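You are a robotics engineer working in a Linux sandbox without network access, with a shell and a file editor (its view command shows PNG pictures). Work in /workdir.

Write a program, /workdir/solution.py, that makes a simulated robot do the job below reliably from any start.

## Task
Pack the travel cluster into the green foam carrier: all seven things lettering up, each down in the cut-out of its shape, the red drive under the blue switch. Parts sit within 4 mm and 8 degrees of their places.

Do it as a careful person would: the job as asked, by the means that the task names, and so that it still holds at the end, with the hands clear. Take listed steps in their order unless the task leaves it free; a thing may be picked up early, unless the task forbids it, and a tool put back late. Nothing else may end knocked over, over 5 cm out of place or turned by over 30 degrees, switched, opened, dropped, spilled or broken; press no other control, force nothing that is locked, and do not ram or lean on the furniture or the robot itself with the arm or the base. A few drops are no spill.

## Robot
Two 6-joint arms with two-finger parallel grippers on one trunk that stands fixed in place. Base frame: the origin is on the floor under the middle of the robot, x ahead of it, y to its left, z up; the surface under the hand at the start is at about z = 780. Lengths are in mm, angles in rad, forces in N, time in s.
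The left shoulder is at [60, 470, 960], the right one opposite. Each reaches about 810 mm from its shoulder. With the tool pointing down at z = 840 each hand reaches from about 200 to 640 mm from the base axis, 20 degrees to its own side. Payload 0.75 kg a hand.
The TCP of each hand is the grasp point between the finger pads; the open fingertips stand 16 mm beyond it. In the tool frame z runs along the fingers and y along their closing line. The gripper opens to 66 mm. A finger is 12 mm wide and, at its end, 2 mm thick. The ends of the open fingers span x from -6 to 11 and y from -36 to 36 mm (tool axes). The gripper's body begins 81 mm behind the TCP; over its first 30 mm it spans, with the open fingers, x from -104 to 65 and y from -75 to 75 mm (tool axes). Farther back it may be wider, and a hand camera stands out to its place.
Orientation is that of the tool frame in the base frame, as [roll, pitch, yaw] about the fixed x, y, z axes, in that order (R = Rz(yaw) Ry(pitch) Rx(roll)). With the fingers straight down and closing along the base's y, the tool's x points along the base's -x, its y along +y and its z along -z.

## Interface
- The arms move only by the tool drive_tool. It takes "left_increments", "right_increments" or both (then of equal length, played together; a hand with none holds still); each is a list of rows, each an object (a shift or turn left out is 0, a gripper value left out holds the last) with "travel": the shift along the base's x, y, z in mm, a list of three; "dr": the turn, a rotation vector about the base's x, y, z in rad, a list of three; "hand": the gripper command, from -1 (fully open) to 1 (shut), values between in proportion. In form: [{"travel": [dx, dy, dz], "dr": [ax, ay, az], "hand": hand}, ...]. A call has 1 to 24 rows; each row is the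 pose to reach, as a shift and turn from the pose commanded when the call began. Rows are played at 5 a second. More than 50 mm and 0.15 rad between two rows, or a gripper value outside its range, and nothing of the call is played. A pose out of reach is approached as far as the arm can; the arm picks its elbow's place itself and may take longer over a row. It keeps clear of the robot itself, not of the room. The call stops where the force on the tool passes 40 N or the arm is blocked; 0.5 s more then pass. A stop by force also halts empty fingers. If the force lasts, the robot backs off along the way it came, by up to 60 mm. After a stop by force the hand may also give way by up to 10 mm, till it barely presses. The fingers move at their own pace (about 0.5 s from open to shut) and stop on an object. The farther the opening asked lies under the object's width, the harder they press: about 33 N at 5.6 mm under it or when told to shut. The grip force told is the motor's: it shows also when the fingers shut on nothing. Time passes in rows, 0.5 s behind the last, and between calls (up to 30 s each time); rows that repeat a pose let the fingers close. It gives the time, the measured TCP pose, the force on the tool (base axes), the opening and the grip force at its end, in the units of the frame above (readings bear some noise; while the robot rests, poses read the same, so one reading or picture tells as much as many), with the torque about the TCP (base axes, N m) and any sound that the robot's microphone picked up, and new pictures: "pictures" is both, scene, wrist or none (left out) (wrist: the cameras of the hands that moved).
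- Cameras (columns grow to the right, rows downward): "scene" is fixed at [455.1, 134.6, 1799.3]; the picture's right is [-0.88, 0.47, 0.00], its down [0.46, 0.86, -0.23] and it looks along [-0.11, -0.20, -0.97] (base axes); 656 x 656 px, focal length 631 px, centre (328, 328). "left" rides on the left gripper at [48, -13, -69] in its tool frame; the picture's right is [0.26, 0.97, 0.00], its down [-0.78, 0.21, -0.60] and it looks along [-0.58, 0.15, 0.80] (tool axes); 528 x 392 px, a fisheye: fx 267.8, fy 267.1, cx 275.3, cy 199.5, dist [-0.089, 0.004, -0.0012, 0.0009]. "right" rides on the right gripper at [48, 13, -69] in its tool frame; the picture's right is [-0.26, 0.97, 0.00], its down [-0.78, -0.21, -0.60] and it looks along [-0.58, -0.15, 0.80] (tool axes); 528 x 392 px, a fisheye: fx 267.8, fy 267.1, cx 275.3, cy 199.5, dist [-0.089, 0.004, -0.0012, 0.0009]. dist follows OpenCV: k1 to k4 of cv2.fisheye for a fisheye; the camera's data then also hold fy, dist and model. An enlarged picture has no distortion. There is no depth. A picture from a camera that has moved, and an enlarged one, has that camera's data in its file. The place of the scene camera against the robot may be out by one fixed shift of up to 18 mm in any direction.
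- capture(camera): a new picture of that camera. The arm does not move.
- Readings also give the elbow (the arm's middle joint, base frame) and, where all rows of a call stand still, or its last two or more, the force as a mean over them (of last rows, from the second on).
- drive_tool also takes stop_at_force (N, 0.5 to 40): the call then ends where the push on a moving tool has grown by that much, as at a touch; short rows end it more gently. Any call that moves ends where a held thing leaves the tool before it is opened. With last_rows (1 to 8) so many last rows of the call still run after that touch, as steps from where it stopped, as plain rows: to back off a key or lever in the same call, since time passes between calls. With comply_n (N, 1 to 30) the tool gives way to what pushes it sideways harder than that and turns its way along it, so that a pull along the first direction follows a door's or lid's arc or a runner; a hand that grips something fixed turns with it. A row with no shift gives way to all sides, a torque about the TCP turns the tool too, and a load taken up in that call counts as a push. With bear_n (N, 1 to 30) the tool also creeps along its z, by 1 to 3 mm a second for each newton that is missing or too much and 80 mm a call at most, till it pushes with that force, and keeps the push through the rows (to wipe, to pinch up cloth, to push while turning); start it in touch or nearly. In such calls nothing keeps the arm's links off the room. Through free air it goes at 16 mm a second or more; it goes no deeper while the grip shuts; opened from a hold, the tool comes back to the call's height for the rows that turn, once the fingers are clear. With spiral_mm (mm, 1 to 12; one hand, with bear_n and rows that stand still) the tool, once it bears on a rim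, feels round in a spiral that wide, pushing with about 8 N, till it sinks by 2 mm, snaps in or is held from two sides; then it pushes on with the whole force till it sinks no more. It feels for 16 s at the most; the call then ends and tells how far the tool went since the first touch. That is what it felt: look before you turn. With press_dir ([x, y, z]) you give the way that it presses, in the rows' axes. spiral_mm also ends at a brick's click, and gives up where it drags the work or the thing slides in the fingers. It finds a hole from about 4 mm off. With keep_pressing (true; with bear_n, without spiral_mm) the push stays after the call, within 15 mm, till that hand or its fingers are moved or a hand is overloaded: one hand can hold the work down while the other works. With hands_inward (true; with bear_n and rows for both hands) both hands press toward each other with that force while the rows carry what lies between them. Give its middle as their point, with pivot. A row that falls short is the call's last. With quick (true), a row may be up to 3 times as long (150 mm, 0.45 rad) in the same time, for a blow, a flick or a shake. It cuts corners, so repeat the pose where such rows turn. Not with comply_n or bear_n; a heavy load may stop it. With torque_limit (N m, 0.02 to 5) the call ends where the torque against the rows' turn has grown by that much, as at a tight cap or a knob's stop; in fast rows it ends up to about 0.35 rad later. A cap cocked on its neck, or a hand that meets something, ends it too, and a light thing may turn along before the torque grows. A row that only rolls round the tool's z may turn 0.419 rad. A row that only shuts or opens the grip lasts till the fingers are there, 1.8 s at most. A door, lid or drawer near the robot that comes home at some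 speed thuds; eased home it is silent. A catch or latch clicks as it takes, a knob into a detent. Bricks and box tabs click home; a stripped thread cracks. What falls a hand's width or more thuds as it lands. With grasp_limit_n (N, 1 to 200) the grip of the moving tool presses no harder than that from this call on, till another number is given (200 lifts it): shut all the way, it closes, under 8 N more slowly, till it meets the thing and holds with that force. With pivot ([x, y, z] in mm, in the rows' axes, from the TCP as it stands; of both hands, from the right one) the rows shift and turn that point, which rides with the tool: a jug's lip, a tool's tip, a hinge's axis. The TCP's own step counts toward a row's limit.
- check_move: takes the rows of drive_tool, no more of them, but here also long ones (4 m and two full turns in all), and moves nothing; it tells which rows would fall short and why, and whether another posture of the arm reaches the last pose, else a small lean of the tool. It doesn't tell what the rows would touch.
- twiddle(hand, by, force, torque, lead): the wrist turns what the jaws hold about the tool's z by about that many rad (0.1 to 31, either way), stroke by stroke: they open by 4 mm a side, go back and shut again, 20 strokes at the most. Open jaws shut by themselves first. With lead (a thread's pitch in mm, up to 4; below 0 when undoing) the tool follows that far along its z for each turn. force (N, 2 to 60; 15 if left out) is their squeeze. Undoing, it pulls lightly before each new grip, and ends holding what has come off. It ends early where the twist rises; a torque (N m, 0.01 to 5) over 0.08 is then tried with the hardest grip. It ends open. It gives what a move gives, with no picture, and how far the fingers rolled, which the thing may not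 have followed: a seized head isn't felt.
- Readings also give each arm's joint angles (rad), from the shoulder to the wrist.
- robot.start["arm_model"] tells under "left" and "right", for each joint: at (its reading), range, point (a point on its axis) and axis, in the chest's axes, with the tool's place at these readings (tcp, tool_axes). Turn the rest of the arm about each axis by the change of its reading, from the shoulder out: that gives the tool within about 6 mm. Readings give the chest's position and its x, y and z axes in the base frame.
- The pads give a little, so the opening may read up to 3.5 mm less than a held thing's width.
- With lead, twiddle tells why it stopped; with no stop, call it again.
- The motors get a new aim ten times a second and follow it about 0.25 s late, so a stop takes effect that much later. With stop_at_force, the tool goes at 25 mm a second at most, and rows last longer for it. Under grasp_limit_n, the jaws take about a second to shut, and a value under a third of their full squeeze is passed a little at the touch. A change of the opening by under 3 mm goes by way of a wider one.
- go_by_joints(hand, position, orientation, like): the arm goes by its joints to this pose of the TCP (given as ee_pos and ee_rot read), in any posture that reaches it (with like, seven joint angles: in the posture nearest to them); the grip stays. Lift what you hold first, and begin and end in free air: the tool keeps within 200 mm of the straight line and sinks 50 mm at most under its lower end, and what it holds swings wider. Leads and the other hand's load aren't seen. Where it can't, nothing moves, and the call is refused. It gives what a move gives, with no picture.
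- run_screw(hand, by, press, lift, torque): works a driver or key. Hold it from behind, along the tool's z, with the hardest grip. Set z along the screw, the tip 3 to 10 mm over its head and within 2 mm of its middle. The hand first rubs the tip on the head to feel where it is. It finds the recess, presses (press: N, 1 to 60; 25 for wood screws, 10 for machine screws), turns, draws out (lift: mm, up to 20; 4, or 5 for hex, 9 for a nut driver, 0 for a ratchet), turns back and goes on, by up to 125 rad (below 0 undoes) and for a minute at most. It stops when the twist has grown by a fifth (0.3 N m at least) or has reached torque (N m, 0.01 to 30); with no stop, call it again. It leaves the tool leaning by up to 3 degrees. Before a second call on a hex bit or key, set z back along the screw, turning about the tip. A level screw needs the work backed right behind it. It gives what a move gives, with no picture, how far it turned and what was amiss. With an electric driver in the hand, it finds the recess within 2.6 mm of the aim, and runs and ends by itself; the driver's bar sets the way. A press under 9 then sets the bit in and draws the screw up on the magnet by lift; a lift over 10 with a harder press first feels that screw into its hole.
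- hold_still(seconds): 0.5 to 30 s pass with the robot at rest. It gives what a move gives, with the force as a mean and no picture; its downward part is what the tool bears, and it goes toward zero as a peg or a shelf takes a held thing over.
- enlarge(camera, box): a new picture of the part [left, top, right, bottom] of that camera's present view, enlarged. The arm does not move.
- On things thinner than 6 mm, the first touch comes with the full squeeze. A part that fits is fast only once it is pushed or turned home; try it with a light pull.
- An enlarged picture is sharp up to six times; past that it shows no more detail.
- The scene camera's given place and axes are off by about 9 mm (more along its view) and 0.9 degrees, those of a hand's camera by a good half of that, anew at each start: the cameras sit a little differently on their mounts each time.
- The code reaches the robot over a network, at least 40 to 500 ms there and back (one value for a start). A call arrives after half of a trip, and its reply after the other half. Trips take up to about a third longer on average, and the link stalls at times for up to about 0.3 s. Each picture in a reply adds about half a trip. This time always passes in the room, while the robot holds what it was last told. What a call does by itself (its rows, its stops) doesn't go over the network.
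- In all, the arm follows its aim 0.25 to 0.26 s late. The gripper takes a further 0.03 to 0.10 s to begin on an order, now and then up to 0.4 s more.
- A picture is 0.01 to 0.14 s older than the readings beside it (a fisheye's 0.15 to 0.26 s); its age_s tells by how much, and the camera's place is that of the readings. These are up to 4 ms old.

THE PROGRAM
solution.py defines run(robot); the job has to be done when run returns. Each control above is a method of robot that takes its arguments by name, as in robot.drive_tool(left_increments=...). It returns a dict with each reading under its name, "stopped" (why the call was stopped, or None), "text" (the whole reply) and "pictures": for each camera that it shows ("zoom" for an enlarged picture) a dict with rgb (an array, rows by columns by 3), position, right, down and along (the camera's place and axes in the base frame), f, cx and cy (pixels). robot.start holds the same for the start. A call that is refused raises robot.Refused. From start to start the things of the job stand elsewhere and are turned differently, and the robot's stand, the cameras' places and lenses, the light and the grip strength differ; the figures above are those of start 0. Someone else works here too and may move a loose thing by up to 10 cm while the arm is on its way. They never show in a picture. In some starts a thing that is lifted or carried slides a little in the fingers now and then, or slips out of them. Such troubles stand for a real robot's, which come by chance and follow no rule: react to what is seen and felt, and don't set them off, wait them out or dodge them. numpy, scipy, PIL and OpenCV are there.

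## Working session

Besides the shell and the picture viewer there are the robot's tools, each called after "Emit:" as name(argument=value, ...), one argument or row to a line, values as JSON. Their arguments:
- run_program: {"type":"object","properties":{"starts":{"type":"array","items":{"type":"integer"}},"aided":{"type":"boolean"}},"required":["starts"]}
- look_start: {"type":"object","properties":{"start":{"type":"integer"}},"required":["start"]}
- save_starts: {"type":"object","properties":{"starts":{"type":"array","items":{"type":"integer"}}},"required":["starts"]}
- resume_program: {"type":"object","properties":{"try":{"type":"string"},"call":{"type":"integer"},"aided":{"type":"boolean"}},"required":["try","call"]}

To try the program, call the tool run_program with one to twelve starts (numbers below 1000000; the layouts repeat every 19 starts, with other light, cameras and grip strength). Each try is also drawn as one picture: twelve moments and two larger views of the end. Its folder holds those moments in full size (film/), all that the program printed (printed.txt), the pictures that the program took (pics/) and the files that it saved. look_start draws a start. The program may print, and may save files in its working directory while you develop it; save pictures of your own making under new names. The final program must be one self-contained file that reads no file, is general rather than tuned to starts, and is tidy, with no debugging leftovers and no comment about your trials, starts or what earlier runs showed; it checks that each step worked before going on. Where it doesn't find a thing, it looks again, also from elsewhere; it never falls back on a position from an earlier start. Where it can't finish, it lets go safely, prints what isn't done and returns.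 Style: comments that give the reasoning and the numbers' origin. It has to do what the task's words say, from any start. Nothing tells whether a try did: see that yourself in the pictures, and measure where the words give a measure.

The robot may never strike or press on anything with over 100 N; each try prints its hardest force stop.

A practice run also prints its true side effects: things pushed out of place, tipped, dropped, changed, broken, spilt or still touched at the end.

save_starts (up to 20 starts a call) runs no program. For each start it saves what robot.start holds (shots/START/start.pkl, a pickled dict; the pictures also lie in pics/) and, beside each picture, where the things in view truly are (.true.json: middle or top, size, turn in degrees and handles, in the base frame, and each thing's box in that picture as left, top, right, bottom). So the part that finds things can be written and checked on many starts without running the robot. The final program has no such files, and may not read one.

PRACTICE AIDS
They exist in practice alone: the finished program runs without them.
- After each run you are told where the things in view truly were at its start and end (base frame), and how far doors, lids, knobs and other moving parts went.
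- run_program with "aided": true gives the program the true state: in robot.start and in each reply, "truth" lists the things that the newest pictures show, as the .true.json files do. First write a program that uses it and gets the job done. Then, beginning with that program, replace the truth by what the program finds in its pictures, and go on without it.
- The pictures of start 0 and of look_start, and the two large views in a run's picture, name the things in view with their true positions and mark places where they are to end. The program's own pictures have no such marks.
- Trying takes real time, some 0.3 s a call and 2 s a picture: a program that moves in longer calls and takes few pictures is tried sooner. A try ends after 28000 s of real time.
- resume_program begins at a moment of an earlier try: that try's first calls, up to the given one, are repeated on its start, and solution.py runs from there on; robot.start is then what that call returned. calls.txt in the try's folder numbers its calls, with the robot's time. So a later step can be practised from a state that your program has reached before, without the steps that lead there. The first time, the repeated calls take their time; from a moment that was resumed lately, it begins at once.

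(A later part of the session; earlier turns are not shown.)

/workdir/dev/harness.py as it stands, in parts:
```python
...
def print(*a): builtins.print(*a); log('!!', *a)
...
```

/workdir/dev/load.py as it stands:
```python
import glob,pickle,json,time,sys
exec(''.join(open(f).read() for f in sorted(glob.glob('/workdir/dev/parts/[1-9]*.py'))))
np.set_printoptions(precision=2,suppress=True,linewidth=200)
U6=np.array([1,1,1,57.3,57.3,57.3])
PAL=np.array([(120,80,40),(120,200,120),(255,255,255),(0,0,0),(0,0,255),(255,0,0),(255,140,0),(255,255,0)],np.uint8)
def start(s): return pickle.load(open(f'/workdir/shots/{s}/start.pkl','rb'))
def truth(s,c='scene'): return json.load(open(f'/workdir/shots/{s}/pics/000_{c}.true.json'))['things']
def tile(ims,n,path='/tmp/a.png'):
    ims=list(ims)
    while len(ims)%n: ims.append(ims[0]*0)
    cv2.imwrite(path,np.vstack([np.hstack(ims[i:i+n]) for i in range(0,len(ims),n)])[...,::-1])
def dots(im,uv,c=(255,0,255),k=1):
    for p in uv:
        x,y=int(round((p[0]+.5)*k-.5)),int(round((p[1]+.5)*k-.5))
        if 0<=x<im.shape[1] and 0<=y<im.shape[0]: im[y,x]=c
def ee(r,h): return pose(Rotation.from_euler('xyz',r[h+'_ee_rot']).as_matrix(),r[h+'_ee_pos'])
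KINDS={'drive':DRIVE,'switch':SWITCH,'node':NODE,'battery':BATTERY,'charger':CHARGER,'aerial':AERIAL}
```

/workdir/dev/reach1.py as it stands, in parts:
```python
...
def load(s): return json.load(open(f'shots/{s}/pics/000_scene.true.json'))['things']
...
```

```bash
cd /workdir/dev; cat parts/70_job.py
```

```text
# ---------------------------------------------------------------- the job

GOOD = 0.62                              # right fits score 0.75 to 1, wrong ones seldom over 0.55
CLOSE = spread(1.5, 6.0, 1.2, 0.7)       # as near to a pose as the joints' slip lets a hand settle
INSET, HOOK_DEPTH, OVERRUN = 4.5, 5.5, -2.5
# The way into a cut-out, as the low corner's insets from the end wall and the side wall, and the
# shares of the two tilts: corner in, to the end wall, long edge down, to the side wall.
STAGES = [((INSET, INSET), (1, 1)), ((OVERRUN, INSET), (1, 1)), ((-1.5, INSET), (0, 1)), ((-1, OVERRUN), (0, 1))]


def bodies(pieces):
    return [apply(at, kind.hull) for kind, at in pieces]


class Job:
    def __init__(self, robot):
        self.robot, self.layout = robot, Layout()
        self.arms = [Arm(robot, side) for side in ("left", "right")]
        self.planner = Planner(self.arms, self.layout)
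        self.scene_shift = np.zeros(3)     # the scene camera's true place less its given one
        self.sighted = []                  # loose pieces as a hand camera last saw them

    # ------------------------------------------------------------ looking

    def scene(self):
        for arm in self.arms:
            arm.park()
        picture = self.robot.capture(camera="scene")["pictures"]["scene"]
        return View(picture, shifted(camera_pose(picture), self.scene_shift))

    def overlook(self, arm, point, height):
        """A hand camera's view of a point from a height, or from as near to it as the arm gets."""
        out = unit((point - arm.chain.shoulder) * [1, 1, 0])
        poses = [hand_pose(point + UP * height - back * out, np.arctan2(out[1], out[0]), lean * DEG)
                 for back in range(0, 400, 20) for lean in (15, 0)]
        arm.travel(max(poses, key=lambda m: min(arm.slack(m), 30)), FULL_OPENING)
        return arm.look(empty=True)

    def calibrate(self):
        """Find the carrier. Its level top then tells how the scene camera and each hand err."""
        seen = best_fit(find_carrier(self.scene(), None, 350, spread(7, 15, 0.7, 4)) for _ in range(3))
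        if seen.quality < GOOD:
            views = (self.overlook(arm, np.array([x, 0, FOAM_TOP]), 200) for x in (400, 550) for arm in self.arms)
            seen = best_fit(find_carrier(view, None, 350, spread(15, 10, 3, 6)) for view in views)
        if seen.quality < GOOD:
            raise Trouble("the carrier is not to be seen")
        rough, places = level(*seen.pose[:2, 3], FOAM_TOP, yaw_of(seen.pose)), []
        for arm in self.arms:
            for along, height in ((0, 150), (-80, 110), (80, 110)):
                near = find_carrier(self.overlook(arm, apply(rough, [along, 0, 0]), height), rough, 120, spread(15, 10, 3, 6))
                if near.quality > GOOD and near.count > 120:
                    places.append(arm.correct(near.pose, FOAM_TOP, yaw_of(rough))[:3, 3])
                    break
            arm.park()
        place = np.mean(places, 0) if places else rough[:3, 3]
        self.scene_shift = place - seen.pose[:3, 3]
        self.layout.carrier, self.layout.edges = level(*place, yaw_of(rough)), find_table(self.scene())

    def pieces_in(self, view, kind, middle, reach):
        """The loose things of a kind in a view, the surest first."""
        layout, found = self.layout, []
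        view = view.without(bodies(layout.packed_pieces(layout.carrier)))
        for score, at in search_thing(view, kind, middle, reach)[:6]:
            doubt = spread(8, 2, 1, 8) if view.bend is None else spread(10, 8, 3, 12)
            if layout.on_carrier(at):     # it lies higher than the search took it to
                ray = view.pose[:3, 3] - at[:3, 3]
                at, doubt = shifted(at, ray * (CARRIER.height - 6) / ray[2]), spread(10, 8, 10, 12)
            seen = best_fit(fit_thing(view, kind, start, doubt) for start in nudged(at, 8, 0)[:3])
            near_arm = min(norm((at[:3, 3] - arm.chain.shoulder)[:2]) for arm in self.arms) < 790
            on_table = layout.overhang(at[None, :3, 3]) < (55 if view.bend is None else 110)
            if seen.quality > 0.5 and score + seen.share > 1.15 and near_arm and on_table:
                found.append((score + seen.share, Piece(kind, upright(kind, seen.pose))))
        return [piece for _, piece in sorted(found, key=lambda pair: -pair[0])]

    def missing(self):
        wanted = Counter(pocket.kind for pocket in POCKETS if pocket not in self.layout.packed)
        return wanted - Counter(piece.kind for piece in self.layout.loose)

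    def add(self, pieces):
        for piece in pieces:
            if self.missing()[piece.kind] and not any(
                    other.kind is piece.kind and norm((other.pose - piece.pose)[:2, 3]) < 45 for other in self.layout.loose):
                self.layout.loose.append(piece)

    def survey(self):
        """Where everything lies now; anything may have been moved since the last look."""
        layout, view = self.layout, self.scene()
        seen = find_carrier(view, layout.carrier, 250, spread(7, 4, 0.7, 4), layout.packed)
        if seen.quality > GOOD:
            layout.carrier = level(*seen.pose[:2, 3], FOAM_TOP, yaw_of(seen.pose))
            for pocket in [pocket for pocket in layout.packed if pocket is not DRIVE_POCKET]:
                top = apply(seen.pose @ pocket.floor, footprint(pocket.kind) * 0.7 + UP * pocket.kind.height)
                found, visible = view.from_above(view.shows(pocket.kind.colour), top[None])
                if found.sum() < 0.2 * visible.sum():
                    layout.packed.remove(pocket)
        layout.loose = []
        for kind in self.missing():
            for piece in self.pieces_in(view, kind, np.array([450, 0]), 620):
                # A hand camera's sight is the better one, where both tell of the same place.
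                self.add([other for other in self.sighted if other.kind is kind
                          and norm((other.pose - piece.pose)[:2, 3]) < 35] or [piece])
        self.add(self.sighted)
        for (x, y), arm in itertools.product([(320, 420), (520, 400), (320, 130), (520, 130)], self.arms):
            if self.missing():
                point = np.array([x, y * np.sign(arm.chain.shoulder[1]), TABLE])
                close = self.overlook(arm, point, 210)
                found = [piece for kind in self.missing() for piece in self.pieces_in(close, kind, point, 260)]
                self.sighted += found
                self.add(found)
                arm.park()
        if layout.home is None:
            layout.note_start()
        points = grid((500, 0), 600, 4, TABLE + 8)
        other, _ = view.without(bodies(layout.pieces()), 7).from_above(1 - view.shows("wood"), points)
        other = cv2.morphologyEx(np.uint8(other > 0.6), cv2.MORPH_OPEN, np.ones((3, 3)))    # less the grain
        points = points[::2, ::2][other[::2, ::2] > 0]
        layout.clutter = points[(points[:, :2] @ layout.edges[:, :2].T + layout.edges[:, 2]).max(1) < -12]

    def forget(self, piece):
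        self.sighted = [other for other in self.sighted
                        if other.kind is not piece.kind or norm((other.pose - piece.pose)[:2, 3]) > 45]

    def see_piece(self, arm, kind, at, close):
        view, layout = arm.look(empty=True), self.layout
        on_carrier = layout.on_carrier(at)
        if on_carrier:
            seen = best_fit(fit_thing(view, kind, start, spread(7, 8, 10, 10), self.rim_height(kind))
                            for start in nudged(at, 9, 12))
        else:
            doubt = spread(5, 5, 3, 5) if close else spread(11, 9, 3, 12)
            seen = best_fit(fit_thing(view, kind, start, doubt) for start in nudged(at, 8, 0)[:3])
        if seen.quality > 0.8:
            found = [upright(kind, seen.pose)]
        else:
            found = [piece.pose for piece in self.pieces_in(view, kind, at[:3, 3], 140)]
            found += [upright(kind, seen.pose)] if seen.quality > GOOD else []
        if not found:
            raise Trouble(f"the {kind.name} is no longer where it was")
        found = like(kind, min(found, key=lambda m: norm((m - at)[:2, 3])), at)
        if norm((found - at)[:2, 3]) > 22 or abs(wrap(yaw_of(found) - yaw_of(at))) > 15 * DEG:
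            self.sighted.append(Piece(kind, found))
            raise Trouble(f"the {kind.name} lies elsewhere than was planned for")
        return found

    @staticmethod
    def rim_height(kind):
        return FOAM_TOP + (DRIVE_POCKET.rim[2, 3] if kind is DRIVE else 0)

    def see_carrier(self, arm, view, close, others=()):
        """Renew the carrier's pose, and what is known of the arm's errors, if the view tells them."""
        layout = self.layout
        view = view.without(bodies(others))
        if close:
            seen = best_fit(fit_carrier(view, layout.carrier, spread(by, 3, 1, 1.5), layout.packed) for by in (3, 7))
        else:
            seen = find_carrier(view, layout.carrier, 130, spread(10, 8, 3, 5), layout.packed)
        good = seen.quality > GOOD and tilt_of(seen.pose) < 8 * DEG
        if good:
            layout.carrier = arm.correct(seen.pose, FOAM_TOP)
        elif not close:
            raise Trouble("the carrier is no longer where it was")
        return layout.carrier

    def see_load(self, arm, view, sunk_to=-np.inf):
        """Renew the held thing's pose in the fingers, where it may have slid. Tells if it was seen."""
        if arm.opening < arm.load.width - 5:     # the pads give up to 3.5 mm
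            raise Trouble(f"the {arm.load.name} has slipped out")
        # In the shade of a cut-out the outline is unsure, so a pose is kept while the lettering stays put.
        still = np.sum(lettering(view, arm.load, arm.pose @ arm.held) * arm.mark) > 0.85
        if still and (sunk_to > TABLE or arm.sure > 0.95):
            return True
        seen = best_fit(fit_thing(view, arm.load, start, spread(3.5, 4, 5, 4), sunk_to)
                        for start in nudged(arm.pose @ arm.held, 8, 12)[:1 if still else None])
        if seen.quality > (arm.sure if still else GOOD):
            arm.held, arm.sure = inverse(arm.pose) @ seen.pose, seen.quality
            arm.mark = lettering(view, arm.load, seen.pose)
        return still or seen.quality > GOOD

    def watch(self, arm, close=True, sunk_to=-np.inf):
        """Look at the held thing and the carrier in one picture; gives the thing in the carrier's frame."""
        view = arm.look()
        self.see_load(arm, view, sunk_to)
        self.see_carrier(arm, view, close, [Piece(arm.load, arm.pose @ arm.held)])
        return inverse(self.layout.carrier) @ arm.pose @ arm.held

    def check_seat(self, arm, pocket):
        """Count a thing as packed only if it is seen down in its cut-out."""
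        layout, kind, view = self.layout, pocket.kind, arm.look()
        if pocket in layout.packed:
            layout.packed.remove(pocket)
        seat = layout.carrier @ pocket.floor
        seen = best_fit(fit_thing(view, kind, start, spread(4, 7, 7, 4), self.rim_height(kind))
                        for start in nudged(raised(seat, 2), 8, 12))
        if seen.quality < 0.45:
            raise Trouble(f"the {kind.name} is not to be seen in its cut-out")
        in_tool = inverse(arm.pose) @ seen.pose
        seat = self.see_carrier(arm, view, True, [Piece(kind, seen.pose)]) @ pocket.floor
        off = inverse(seat) @ arm.pose @ in_tool
        # With one edge on the rim, the middle stands half the cut-out's depth too high.
        if apply(off, footprint(kind))[:, 2].max() > 8 or norm(off[:2, 3]) > 12:
            self.sighted.append(Piece(kind, upright(kind, seat @ off)))
            raise Trouble(f"the {kind.name} is not down in its cut-out")
        layout.packed.append(pocket)

    # ------------------------------------------------------------ moving things

    def take_hold(self, grip, at, see, lowest=TABLE + 1):
        """Shut the fingers on something; see(at, close) gives its pose from a new picture."""
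        arm = grip.arm

        def tool():
            return raised(at @ grip.tool, max(0, lowest - apply(at @ grip.tool, hand_points(grip.opening))[:, 2].min()))

        arm.travel(backed(tool(), 75), grip.opening)
        at = see(at, False)
        arm.go(backed(tool(), 26), step=15)
        at = see(at, True)
        arm.settle(backed(tool(), 26), spread(2.5, 7, 2, 2), 2)
        arm.go(tool(), step=8)
        if abs(arm.miss(tool())[2]) > 2.5:
            arm.go(tool(), step=4, touching=arm.miss(tool())[2] < 0)
        if arm.miss(tool())[2] < -4.5 or norm(arm.miss(tool())[:2]) > 8:
            raise Trouble("a finger has met something on its way down")
        in_tool = inverse(arm.pose) @ at
        arm.grip(0)
        if arm.opening < grip.width - 5:
            raise Trouble("the fingers have shut on nothing")
        return in_tool

    def take(self, piece, grip):
        arm, kind, lowest = grip.arm, piece.kind, TABLE + 1
        self.forget(piece)
        if self.layout.on_carrier(piece.pose):
            lowest = self.rim_height(kind) + 1
            grip = grip._replace(opening=min(grip.opening, kind.width + 10))
        return self.take_hold(grip, piece.pose, lambda at, close: self.see_piece(arm, kind, at, close), lowest)

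    def lift(self, piece, grip):
        arm = grip.arm
        arm.held, arm.load, arm.mark = self.take(piece, grip), piece.kind, 0.0
        lay = arm.pose @ arm.held
        arm.go(raised(arm.pose, 22), step=10)
        seen = self.see_load(arm, arm.look())
        bite = piece.kind.height - apply(inverse(arm.held), PAD)[2]
        if not seen or bite < 4.5 or abs(arm.opening - piece.kind.width) > 5:
            lowest = [apply(at, piece.kind.hull)[:, 2].min() for at in (lay, arm.pose @ arm.held)]
            arm.go(raised(arm.pose, lowest[0] - lowest[1] - 2), step=6, touching=True)
            arm.let_go(10)
            raise Trouble(f"the {piece.kind.name} doesn't sit well in the fingers")

    def set_down(self, arm, spots):
        """Set the held thing down on the first of these spots that the hand gets to with ease."""
        kind, layout = arm.load, self.layout
        poses = (spots[:, None] @ kind.like_turns).reshape(-1, 4, 4)
        tools = poses @ inverse(arm.held)
        costs = reach_cost(arm, tools) + np.repeat(np.arange(len(spots)), len(kind.like_turns)) / 100
        costs += np.abs(arm.chain.solve(tools)[:, 5] - arm.angles[5]) / 3
        some = np.argsort(costs)[:200]
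        costs = costs[some] + self.planner.hand_room_cost(tools[some], kind.width + 12, layout.pieces())
        spot = poses[some[costs.argmin()]]
        arm.travel(raised(spot @ inverse(arm.held), 25))
        self.see_load(arm, arm.look())
        arm.settle(raised(spot @ inverse(arm.held), 25), spread(4, 8, 2, 4), 2)
        arm.go(raised(spot @ inverse(arm.held), -4), step=8, touching=True)
        self.sighted.append(Piece(kind, spot))
        arm.let_go(12)

    def way_in(self, arm, pocket, tried):
        """The turn in the cut-out and the corner to lead with that suit the arm and the neighbours."""
        kind, layout, ways = pocket.kind, self.layout, []
        for rim, corner in itertools.product(pocket.rim @ kind.like_turns, low_corners(kind)):
            tools = layout.carrier @ rim @ np.array([hooked(kind, corner, *stage) for stage in (
                (INSET, -55, 1), (OVERRUN, HOOK_DEPTH, 1), (0, 10, 0))]) @ inverse(arm.held)
            points = apply(tools, hand_points(kind.width))
            cost = (room_cost(points, [piece for piece in layout.packed_pieces(layout.carrier) if piece.kind is not DRIVE]).max()
                    + room_cost(points[:, -len(BODY):] - UP * 8, [carrier_piece(layout.carrier)]).max()
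                    + max(35 - arm.slack(tools).min(), 0) / 3 + NEVER * (arm.slack(tools).min() < 3)
                    + abs(arm.chain.solve(tools[0])[5] - arm.angles[5]) / 2
                    + tilt_of(tools[1] @ np.diag([1, -1, -1, 1])) / (15 * DEG) + 3 * tried.count(tuple(corner)))
            ways.append((cost, rim, corner))
        cost, rim, corner = min(ways, key=lambda way: way[0])
        if cost >= NEVER:
            raise Trouble(f"the {arm.side} arm does not get to the cut-out of the {kind.name}")
        tried.append(tuple(corner))
        return rim, corner

    def insert(self, arm, pocket, rim, corner):
        """Hook a corner in, slide it to the walls and lower the rest. Tells if all edges are in."""
        kind, height = pocket.kind, self.rim_height(pocket.kind)
        half = kind.size[:2] / 2

        def tool(inset, depth, share=1.0):
            return self.layout.carrier @ rim @ hooked(kind, corner, inset, depth, share) @ inverse(arm.held)

        arm.travel(tool(INSET, height - FOAM_TOP - 42))
        self.watch(arm, close=False)
        arm.go(tool(INSET, -9), step=12)
        self.watch(arm)
        arm.settle(tool(INSET, -9), CLOSE, 3)
        depth = HOOK_DEPTH
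        for insets, share in STAGES[:1] + STAGES[3:] if kind.round else STAGES:
            at_wall = (np.array(insets) < 0) & (corner != 0)
            for _ in range(3):
                arm.go(tool(insets, depth, share), step=4, touching=True)
                low = apply(inverse(rim) @ self.watch(arm, sunk_to=height), np.r_[corner * half, 0])
                gaps = half + CLEARANCE - corner * low[:2]
                if low[2] > -2 and gaps.min() < -1:     # it is up on the rim
                    return False
                if low[2] > -3.5:     # the shoulder's friction holds it high
                    depth = min(depth + 2, 10)
                if low[2] < -2.5 and (gaps < 1.5 + HOOK_DEPTH * hook_tilts(kind) / 2)[at_wall].all():
                    break
        # The drive goes in less far, as the fingers have to follow it into the narrow notch.
        depth = 7 if kind is DRIVE else 11
        arm.go(tool((-1, -2), depth, (0, 0.6)), tool(-1, depth, 0), step=4, touching=True)
        for _ in range(2):
            under = apply(inverse(rim) @ self.watch(arm, sunk_to=height), footprint(kind))[:, 2]
            if under.max() < -1 and under.mean() < -3:
                return True
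            arm.go(tool(-1, depth, 0), step=3, touching=True)
        return False

    def pack(self, arm, pocket):
        tried = []
        while not self.insert(arm, pocket, *self.way_in(arm, pocket, tried)):
            arm.go(raised(arm.pose, 20), step=8)
            if len(tried) == 3:
                raise Trouble(f"the {pocket.kind.name} does not go into its cut-out")
        arm.let_go(6 if pocket is DRIVE_POCKET else 10)
        self.check_seat(arm, pocket)

    def drag(self, piece, grip, goal):
        """Slide a loose piece, or the carrier, along the table."""
        arm, layout = grip.arm, self.layout
        planned = piece.pose if piece else layout.carrier

        def see(_, close):
            if norm((self.see_carrier(arm, arm.look(empty=True), close) - planned)[:2, 3]) > 25:
                raise Trouble("the carrier lies elsewhere than was planned for")
            return layout.carrier

        held = self.take(piece, grip) if piece else self.take_hold(grip, planned, see)
        # The way was planned among things as the scene camera saw them, so it is kept as a shift.
        begin, step = arm.pose @ held, difference(goal, planned)
        way = [pose(about(2, step[5] * share) @ begin[:3, :3], begin[:3, 3] + step[:3] * share * [1, 1, 0])
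               for share in np.linspace(0, 1, 7)[1:]]
        arm.haul(arm.pose, *[at @ inverse(held) for at in way if arm.slack(at @ inverse(held)) > 0])
        end = arm.pose @ held
        arm.let_go(FULL_OPENING if piece else 10)
        if not piece:
            layout.carrier = level(*end[:2, 3], FOAM_TOP, yaw_of(end))
            off = difference(self.see_carrier(arm, arm.look(empty=True), False), way[-1])
            if grip.name[0] in layout.packed:
                self.check_seat(arm, grip.name[0])
            if norm(off[:2]) > 25 or abs(off[5]) > 12 * DEG:
                raise Trouble("the carrier has not followed the hand")

    def recover(self, arm):
        """After a trouble: set down what is still held, and get the hand clear."""
        for _ in range(3):
            try:
                if arm.load and arm.opening > arm.load.width - 5:
                    spots = self.planner.spots(arm.load, self.layout.pieces())
                    self.set_down(arm, spots[np.argsort(norm(spots[:, :2, 3] - arm.pose[:2, 3]))])
                elif arm.load or arm.pose[2, 3] < TRAVEL_HEIGHT:
                    arm.let_go(8)
                return arm.park()
            except (Trouble, self.robot.Refused) as trouble:
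                print("while clearing the hand:", trouble)

    def attempt(self, step):
        arm = step.grip.arm
        try:
            if isinstance(step, Drag):
                self.drag(*step)
            else:
                self.lift(step.piece, step.grip)
                self.layout.loose = [piece for piece in self.layout.loose if piece is not step.piece]
                if step.pocket:
                    self.pack(arm, step.pocket)
                else:
                    self.planner.set_downs[step.piece.kind] += 1
                    self.set_down(arm, step.spot[None])
            arm.park()
        except (Trouble, self.robot.Refused) as trouble:
            print(trouble)
            self.planner.setbacks[step.grip.name] += 1
            self.recover(arm)

    def work(self):
        """One step after each survey, so that every plan starts from what is really there."""
        layout, idle, returns = self.layout, 0, 0
        self.calibrate()
        for _ in range(45):     # a plain job takes 8 to 14 steps
            self.survey()
            step = self.planner.next_step() if layout.loose else None
            if step is None and (len(layout.packed) == len(POCKETS) or idle == 2):
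                if layout.astray(layout.carrier) < 0.8 or returns == 4:
                    return
                step, returns = self.planner.way_home(), returns + 1
                if step is None:
                    return
            if step is None:
                idle, self.sighted = idle + 1, []
            else:
                self.attempt(step)


def run(robot):
    job = Job(robot)
    try:
        job.work()
    except (Trouble, robot.Refused) as trouble:
        print(trouble)
        for arm in job.arms:
            job.recover(arm)
    left = [pocket.kind.name for pocket in POCKETS if pocket not in job.layout.packed]
    print("Not packed: " + ", ".join(left) if left else "All seven things are packed.")
```

```bash
cd /workdir; grep -E "^survey" runs/021_start92/log.txt | sed -n '1,3p;7,14p' | cut -c1-400; cat dev/e_plan.py; cat dev/harness.py | head -120; ls runs/021_start92 runs/021_start92/dbg | head -30; grep -E "^==|^!!|inserted False" runs/021_start84/log.txt
```

```text
exec(open('/workdir/dev/load.py').read())
NEAR={4:293,11:293,12:340,14:293,17:293}
EDGES={}
for k in range(19):
    p=start(k)['pictures']['scene']; E=find_table(View(p,camera_pose(p))); EDGES[k]=np.array([[0,1,E[0,2]+E[0,0]*520],[0,-1,-560],[-1,0,NEAR.get(k,243)]])
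class FA(Arm):
    def __init__(s,r,side,rng,err):
        s.side=side; s.chain=Chain(r['arm_model'][side],pose(np.transpose(r["chest axes"]), r["chest position"]))
        s.turn_error=rng.normal(size=3)*err*DEG; s.height_error=0
def sim(s,seed=0,err=0,jit=0,verbose=True):
    rng=np.random.default_rng(seed); r=start(s); T=truth(s%19); L=Layout(); cl=[]
    for t in T:
        if 'yaw' not in t: continue
        at=level(*t['centre'][:2],TABLE,t['yaw']*DEG)
        if 'carrier' in t['name']: L.carrier=raised(at,34)
        else:
            k=[v for k,v in KINDS.items() if k in t['name']]
            if k: L.loose.append(Piece(k[0],at))
            else: cl.append(apply(at,along_edges(rounded_ring(*t['size'][:2],1,0),8)[0]))
    L.clutter=np.vstack(cl+[np.c_[np.full(60,715),np.linspace(-400,0,60),np.full(60,TABLE)]]); L.edges=EDGES[s%19]; L.note_start(); home=L.carrier
    if jit:
        i=rng.integers(7); p=L.loose[i]
        for _ in range(100):
            a=rng.uniform(0,6.28); q=shifted(p.pose@level(0,0,0,rng.normal()*.4),rng.uniform(30,100)*np.array([np.cos(a),np.sin(a),0]))
            o=apply(q,footprint(p.kind))
            if L.overhang(o)<20 and min(gap_to(o,*x) for x in L.pieces(but=p))>12 and L.clutter_gap(o)>12: L.loose[i]=Piece(p.kind,q); break
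    P=Planner([FA(r,h,rng,err) for h in('left','right')],L); out=[]; t0=time.time(); nd=nr=0
    for n in range(25):
        if len(L.packed)==7: break
        st=P.next_step()
        if st is None: out.append('STUCK '+str([p.kind.name for p in L.loose])); break
        if isinstance(st,Drag) and st.piece:
            L.loose=[p for p in L.loose if p is not st.piece]+[Piece(st.piece.kind,st.goal)]
            out.append(f"PULL{st.grip.arm.side[0]}{difference(st.goal,st.piece.pose)[:2].round()}{(Rotation.from_matrix((st.grip.tool@np.diag([-1,1,-1,1]))[:3,:3]).as_euler('ZXY',degrees=True)).round()}")
        elif isinstance(st,Drag):
            d=difference(st.goal,L.carrier)*U6; out.append(f"DRAG{st.grip.arm.side[0]}({d[0]:.0f},{d[1]:.0f},{d[5]:.0f};{tilt_of(st.grip.tool@np.diag([1,-1,-1,1]))/DEG:.0f})"); nd+=1
            L.carrier=shifted(st.goal@level(0,0,0,rng.normal()*2*DEG*(err>0)),np.r_[rng.normal(size=2)*5*(err>0),0])
        else:
            L.loose=[p for p in L.loose if p is not st.piece]; sn=[LEANS[st.grip.name[2]]/DEG,0]
            o=f"{st.piece.kind.name.split()[1][:2]}:{st.grip.arm.side[0]}{sn[0]:.0f}"+(f"/{sn[1]:.0f}" if sn[1] else '')
            if st.pocket: L.packed.append(st.pocket)
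            else: L.loose.append(Piece(st.piece.kind,shifted(st.spot,np.r_[rng.normal(size=2)*4*(err>0),0]))); o+=f">({st.spot[0,3]:.0f},{st.spot[1,3]:.0f})"; P.set_downs[st.piece.kind]+=1; nr+=1
            out.append(o)
    for _ in range(3):
      if len(L.packed)==7 and L.astray(L.carrier)>0.8:
        st=P.way_home()
        if st is None: out.append('NOHOME')
        else: L.carrier=st.goal; out.append(f'home({L.astray(st.goal):.1f})')
    print(s,'OK ' if len(L.packed)==7 else 'BAD',f'd{nd} r{nr} {time.time()-t0:.0f}s',' '.join(out) if verbose or len(L.packed)<7 else out[-1],flush=True)
if __name__=='__main__':
    a=sys.argv[1:]
    for s in eval(a[0]): sim(s,*[eval(x) for x in a[1:]])


# ---- dev harness
import os, resource, pickle, time, sys, builtins
np.set_printoptions(precision=1, suppress=True, linewidth=220)
U6 = np.array([1, 1, 1, 57.3, 57.3, 57.3])
os.makedirs('dbg', exist_ok=True)
_log = open('log.txt', 'w'); _n = [0]; _last = [None, None]; _R = {}; _moves = []
def log(*a): builtins.print(*a, file=_log, flush=True)
def print(*a): builtins.print(*a); log('!!', *a)
def _canvas(view):
    if _last[0] is not view.rgb:
        _n[0] += 1; _last[:] = [view.rgb, view.rgb.copy(), []]
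    return _last[1]
_fits = {}
_ft, _fc, _go, _bf, _drive = fit_thing, fit_carrier, Arm.go, best_fit, Arm.drive
def fit_thing(view, kind, at, doubt, sunk_to=-np.inf):
    r = _ft(view, kind, at, doubt, sunk_to); _fits[id(r)] = (r, view, kind, at, doubt, sunk_to); return r
def fit_carrier(view, at, doubt, packed=()):
    r = _fc(view, at, doubt, packed); _fits[id(r)] = (r, view, None, at, doubt, [POCKETS.index(p) for p in packed]); return r
def best_fit(fits):
    seen = []
    r = _bf(seen.append(f) or f for f in fits)
    if id(r) not in _fits: log('      no fit', len(seen)); return r
    _, view, kind, at, doubt, sunk = _fits[id(r)]; at0 = _fits.get(id(seen[0]), (0, 0, 0, at))[3]
    im = _canvas(view)
    if kind: h = apply(r[0], kind.hull); h[:, 2] = np.maximum(h[:, 2], sunk); pts = along_edges(view.silhouette(h), 1.5)[0]
    else: pts = np.vstack([apply(r[0], FOAM_EDGES[0])] + [view.outline(apply(r[0] @ POCKETS[i].floor, POCKETS[i].kind.hull), r[0][2, 3])[0] for i in sunk if i])
    for x, y in np.round(view.project(pts)).astype(int):
        if 0 <= x < im.shape[1] and 0 <= y < im.shape[0]: im[y, x] = ((0, 255, 255) if kind else (255, 0, 255)) if view.clear[y, x] else (90, 90, 90)
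    cv2.imwrite(f'dbg/{_n[0]:03d}.png', im[..., ::-1])
    _last[2].append((kind and kind.name, at0, doubt, sunk, np.packbits(view.clear > 0), tuple(r)))
    pickle.dump(({k: v for k, v in view.__dict__.items() if k in ('pose', 'rgb', 'bend', 'focal', 'centre', 'wood')}, _last[2]), open(f'dbg/{_n[0]:03d}.pkl', 'wb'))
    log(f'      #{_n[0]} {"S" if view.bend is None else "W"} {kind.name if kind else "carrier"} at', r[0][:3, 3], f'yaw {yaw_of(r[0])/DEG:.1f} tilt {tilt_of(r[0])/DEG:.1f} moved', difference(inverse(at0) @ r[0], np.eye(4)) * U6, f'q {r[1]:.2f} {r[2]} n{len(seen)}')
    keep = _fits[id(r)]; _fits.clear(); _fits[id(r)] = keep
    return r
def _go2(self, *t, **k):
    a0, l0 = self.angles, self.lag
    _go(self, *t, **k)
    _moves.append((self.side, a0, l0, self.chain.solve(self.as_read(t[-1])), self.angles, bool(k.get('touching')), bool(self.load), k.get('step', 35)))
    log(f'    go {self.side}', t[-1][:3, 3], 'miss', self.miss(t[-1]) * U6, f'open {self.opening}', 'T' if k.get('touching') else '')
Arm.go = _go2
def _wrap(cls, name, before=None, after=None):
    f = getattr(cls, name)
    def g(self, *a, **k):
        if before: before(self, *a, **k)
        r = f(self, *a, **k)
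        if after: after(self, r, *a, **k)
        return r
    setattr(cls, name, g)
def _step(job, st):
    g = st.grip; lean = Rotation.from_matrix((g.tool @ np.diag([-1, 1, -1, 1]))[:3, :3]).as_euler('ZXY', degrees=True)
    if isinstance(st, Drag): d = f"drag {st.piece.kind.name if st.piece else 'carrier'} {difference(st.goal, st.piece.pose if st.piece else job.layout.carrier)[[0, 1, 5]] * U6[[0, 1, 5]]}"
    else: d = f"{'pack' if st.pocket else 'relay'} {st.piece.kind.name} from {st.piece.pose[:3, 3]}" + ('' if st.pocket else f' to {st.spot[:2, 3]}')
    log(f'== {d} {g.arm.side} lean {-lean[2]:.0f} t={time.time() - _R["t"]:.0f} cpu={time.process_time():.0f} mem={resource.getrusage(0).ru_maxrss >> 10}')
_wrap(Job, 'attempt', _step, lambda *a: pickle.dump(_moves, open('moves.pkl', 'wb')))
def _ins(job, arm, pocket, rim, corner): _R['rim'] = rim; _R['corner'] = corner; log('  -- insert corner', corner)
_wrap(Job, 'insert', _ins, lambda job, r, *a: log('  -- inserted', r))
def _watch(job, r, arm, *a, **k):
    rel = inverse(_R['rim']) @ r; half = arm.load.size[:2] / 2; low = apply(rel, np.r_[_R['corner'] * half, 0])
    log('   rel', difference(rel, np.eye(4)) * U6, 'gap', half + CLEARANCE - _R['corner'] * low[:2], f'depth {-low[2]:.1f}', 'held', apply(arm.held, UP * arm.load.height), 'err', arm.turn_error / DEG, round(arm.height_error, 1))
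_wrap(Job, 'watch', None, _watch)
def _surv(job, r):
    L = job.layout; log('  survey', 'carrier', L.carrier[:2, 3], round(yaw_of(L.carrier) / DEG, 1), [(p.kind.name.split()[1], *p.pose[:3, 3].round().tolist(), round(yaw_of(p.pose) / DEG)) for p in L.loose], 'clutter', len(L.clutter), 'packed', len(L.packed))
    if not _R.get('c'): _R['c'] = 1; pickle.dump((L.clutter, L.edges, job.scene_shift), open('clutter.pkl', 'wb'))
_wrap(Job, 'survey', None, _surv)
_wrap(Job, 'calibrate', lambda job: _R.update(t=time.time()), lambda job, r: log('  shift', job.scene_shift, [(a.turn_error / DEG, round(a.height_error, 1), round(a.mount_share, 2)) for a in job.arms]))
runs/021_start92:
calls.txt
clutter.pkl
dbg
film
film.png
log.txt
moves.pkl
pics
printed.txt
solution.py

runs/021_start92/dbg:
001.pkl
001.png
002.pkl
002.png
003.pkl
003.png
004.pkl
004.png
005.pkl
005.png
006.pkl
006.png
007.pkl
007.png
008.pkl
008.png
009.pkl
== drag carrier [-20.  20.  45.] left lean -0 t=100 cpu=6 mem=177
== pack yellow aerial from [ 529.8 -266.3  779.8] right lean -0 t=185 cpu=9 mem=177
== pack white node from [349.  303.5 779.2] left lean -10 t=298 cpu=12 mem=177
== pack black charger from [ 477.5 -179.1  779.6] right lean -10 t=421 cpu=16 mem=177
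== pack red drive from [ 401.7 -177.4  779.3] right lean -20 t=518 cpu=20 mem=177
== pack blue switch from [457.3 273.7 778. ] left lean -10 t=594 cpu=23 mem=177
== pack white node from [ 293.2 -119.6  780.1] left lean -20 t=669 cpu=27 mem=177
== relay orange battery from [ 350.4 -372.9  777.1] to [ 274. -112.] right lean -0 t=742 cpu=30 mem=177
== pack orange battery from [ 274. -112.  780.] left lean -20 t=767 cpu=31 mem=177
== drag carrier [ 55.9  -6.4 -28.9] left lean -10 t=825 cpu=34 mem=177
== drag carrier [-33.9  -1.9  -9.9] left lean -20 t=863 cpu=35 mem=177
!! All seven things are packed.
```

View /workdir/runs/021_start92/film.png

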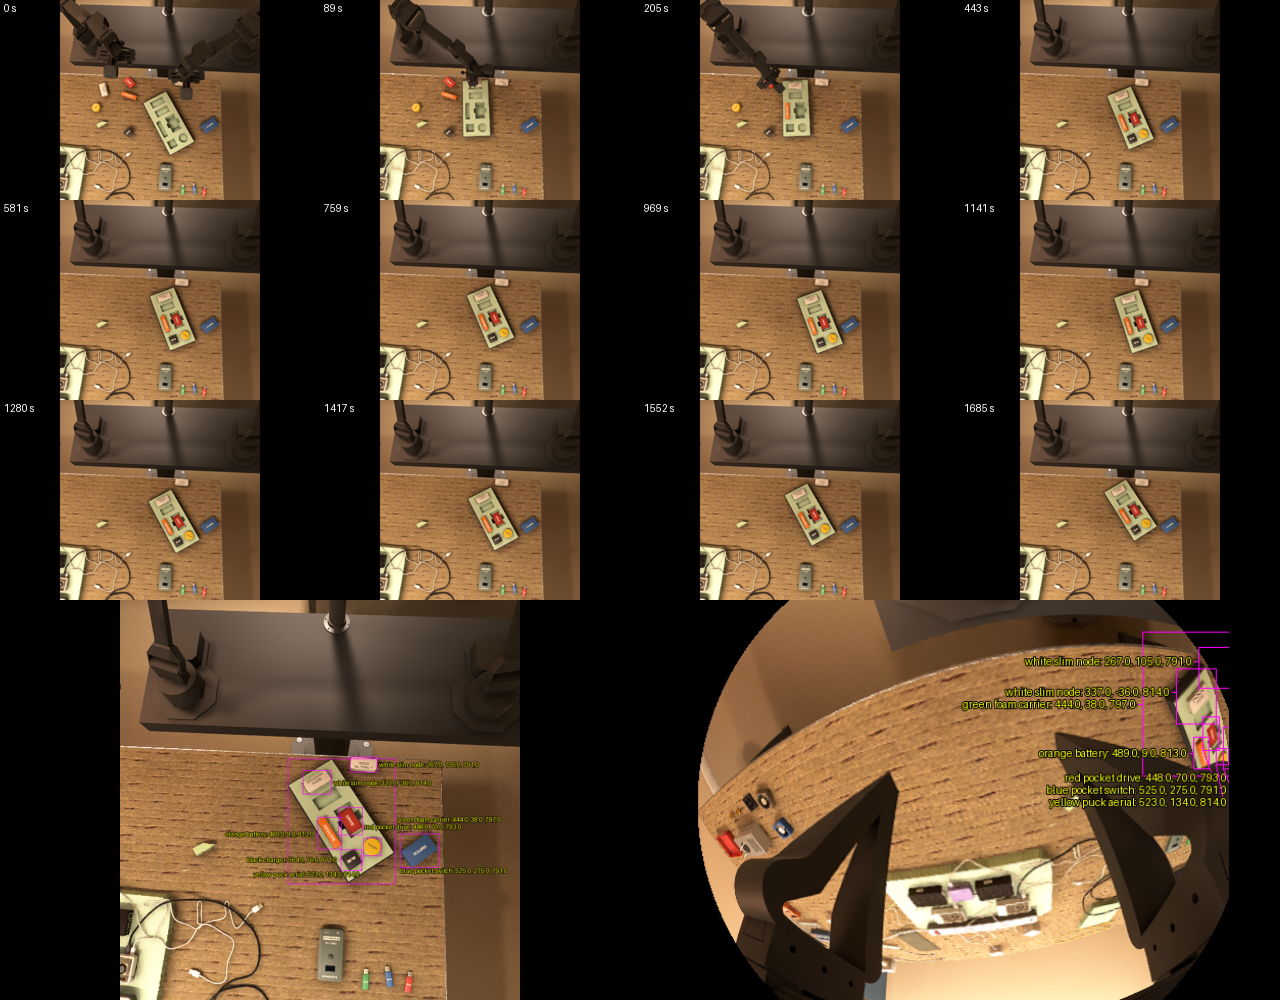

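```bash
cd /workdir; grep -E "^  survey" runs/021_start92/log.txt | sed -n '1,3p;7,18p' | cut -c1-420; grep shift runs/021_start92/log.txt; cat dev/load.py; python3 -c "
import pickle;c,e,s=pickle.load(open('runs/021_start92/clutter.pkl','rb'));print(e,s,len(c))"
```

```text
  survey carrier [517.6  26.7] 30.6 [('drive', 276.0, -226.0, 780.0, 47), ('switch', 524.0, 274.0, 779.0, 126), ('node', 335.0, -378.0, 779.0, 21), ('battery', 366.0, -218.0, 780.0, 73), ('charger', 587.0, -200.0, 780.0, 45), ('aerial', 449.0, -408.0, 780.0, 8), ('node', 528.0, 282.0, 774.0, 127)] clutter 846 packed 0
  survey carrier [434.1 -47.8] 4.5 [('drive', 276.0, -226.0, 780.0, 47), ('switch', 524.0, 274.0, 779.0, 126), ('node', 335.0, -378.0, 779.0, 21), ('battery', 366.0, -218.0, 780.0, 73), ('charger', 587.0, -200.0, 780.0, 45), ('aerial', 449.0, -408.0, 780.0, -9), ('node', 528.0, 282.0, 774.0, 127)] clutter 844 packed 0
  survey carrier [433.9 -48.3] 4.7 [('drive', 276.0, -226.0, 780.0, 47), ('switch', 524.0, 274.0, 779.0, 126), ('battery', 366.0, -218.0, 780.0, 73), ('charger', 587.0, -200.0, 780.0, 45), ('aerial', 449.0, -408.0, 780.0, -11), ('node', 528.0, 282.0, 774.0, 127)] clutter 843 packed 1
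  survey carrier [433.8 -48.5] 4.6 [('switch', 524.0, 274.0, 779.0, 126), ('aerial', 449.0, -408.0, 780.0, -12), ('node', 528.0, 282.0, 774.0, 127)] clutter 847 packed 4
  survey carrier [433.8 -48.5] 4.6 [('switch', 524.0, 274.0, 779.0, 126), ('node', 528.0, 282.0, 774.0, 127)] clutter 849 packed 5
  survey carrier [461.2   2.5] 15.3 [('switch', 524.0, 274.0, 779.0, 126), ('node', 528.0, 282.0, 774.0, 127)] clutter 844 packed 5
  survey carrier [486.8  35.9] 24.8 [('switch', 524.0, 274.0, 779.0, 126), ('node', 528.0, 282.0, 774.0, 127)] clutter 851 packed 5
  survey carrier [507.4  55.3] 21.0 [('switch', 524.0, 274.0, 779.0, 126), ('node', 528.0, 282.0, 774.0, 127)] clutter 850 packed 5
  survey carrier [495.2  48.2] 23.7 [('switch', 524.0, 274.0, 779.0, 126), ('node', 528.0, 282.0, 774.0, 127)] clutter 846 packed 5
  survey carrier [509.   41.3] 23.3 [('switch', 524.0, 274.0, 779.0, 126), ('node', 528.0, 282.0, 774.0, 127)] clutter 849 packed 5
  survey carrier [492.2  49. ] 23.2 [('switch', 524.0, 274.0, 779.0, 126), ('node', 528.0, 282.0, 774.0, 127)] clutter 850 packed 5
  survey carrier [505.6  89.9] 20.6 [('switch', 524.0, 275.0, 779.0, 126), ('node', 528.0, 282.0, 774.0, 127)] clutter 848 packed 5
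  survey carrier [510.7  80.3] 20.0 [('switch', 524.0, 274.0, 779.0, 126), ('node', 528.0, 282.0, 774.0, 127)] clutter 850 packed 5
  survey carrier [516.9  68.9] 22.8 [('switch', 524.0, 274.0, 779.0, 126), ('node', 528.0, 282.0, 774.0, 127)] clutter 845 packed 5
  survey carrier [508.3  63.6] 24.8 [('switch', 524.0, 274.0, 779.0, 126), ('node', 528.0, 282.0, 774.0, 127)] clutter 850 packed 5
  shift [  8.  -24.5  -2.6] [(array([ 0.9,  2.2, -0.1]), np.float64(-2.4), np.float64(0.97)), (array([-0.2, -0.4, -2. ]), np.float64(0.0), np.float64(1.0))]
import glob,pickle,json,time,sys
exec(''.join(open(f).read() for f in sorted(glob.glob('/workdir/dev/parts/[1-9]*.py'))))
np.set_printoptions(precision=2,suppress=True,linewidth=200)
U6=np.array([1,1,1,57.3,57.3,57.3])
PAL=np.array([(120,80,40),(120,200,120),(255,255,255),(0,0,0),(0,0,255),(255,0,0),(255,140,0),(255,255,0)],np.uint8)
def start(s): return pickle.load(open(f'/workdir/shots/{s}/start.pkl','rb'))
def truth(s,c='scene'): return json.load(open(f'/workdir/shots/{s}/pics/000_{c}.true.json'))['things']
def tile(ims,n,path='/tmp/a.png'):
    ims=list(ims)
    while len(ims)%n: ims.append(ims[0]*0)
    cv2.imwrite(path,np.vstack([np.hstack(ims[i:i+n]) for i in range(0,len(ims),n)])[...,::-1])
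def dots(im,uv,c=(255,0,255),k=1):
    for p in uv:
        x,y=int(round((p[0]+.5)*k-.5)),int(round((p[1]+.5)*k-.5))
        if 0<=x<im.shape[1] and 0<=y<im.shape[0]: im[y,x]=c
def ee(r,h): return pose(Rotation.from_euler('xyz',r[h+'_ee_rot']).as_matrix(),r[h+'_ee_pos'])
KINDS={'drive':DRIVE,'switch':SWITCH,'node':NODE,'battery':BATTERY,'charger':CHARGER,'aerial':AERIAL}
[[ 6.12323400e-17  1.00000000e+00 -3.52000000e+02]
 [ 5.23359562e-02 -9.98629535e-01 -6.58214697e+02]
 [-9.99847695e-01  1.74524064e-02  2.37920801e+02]] [  8.02199074 -24.48615373  -2.60284902] 846
```

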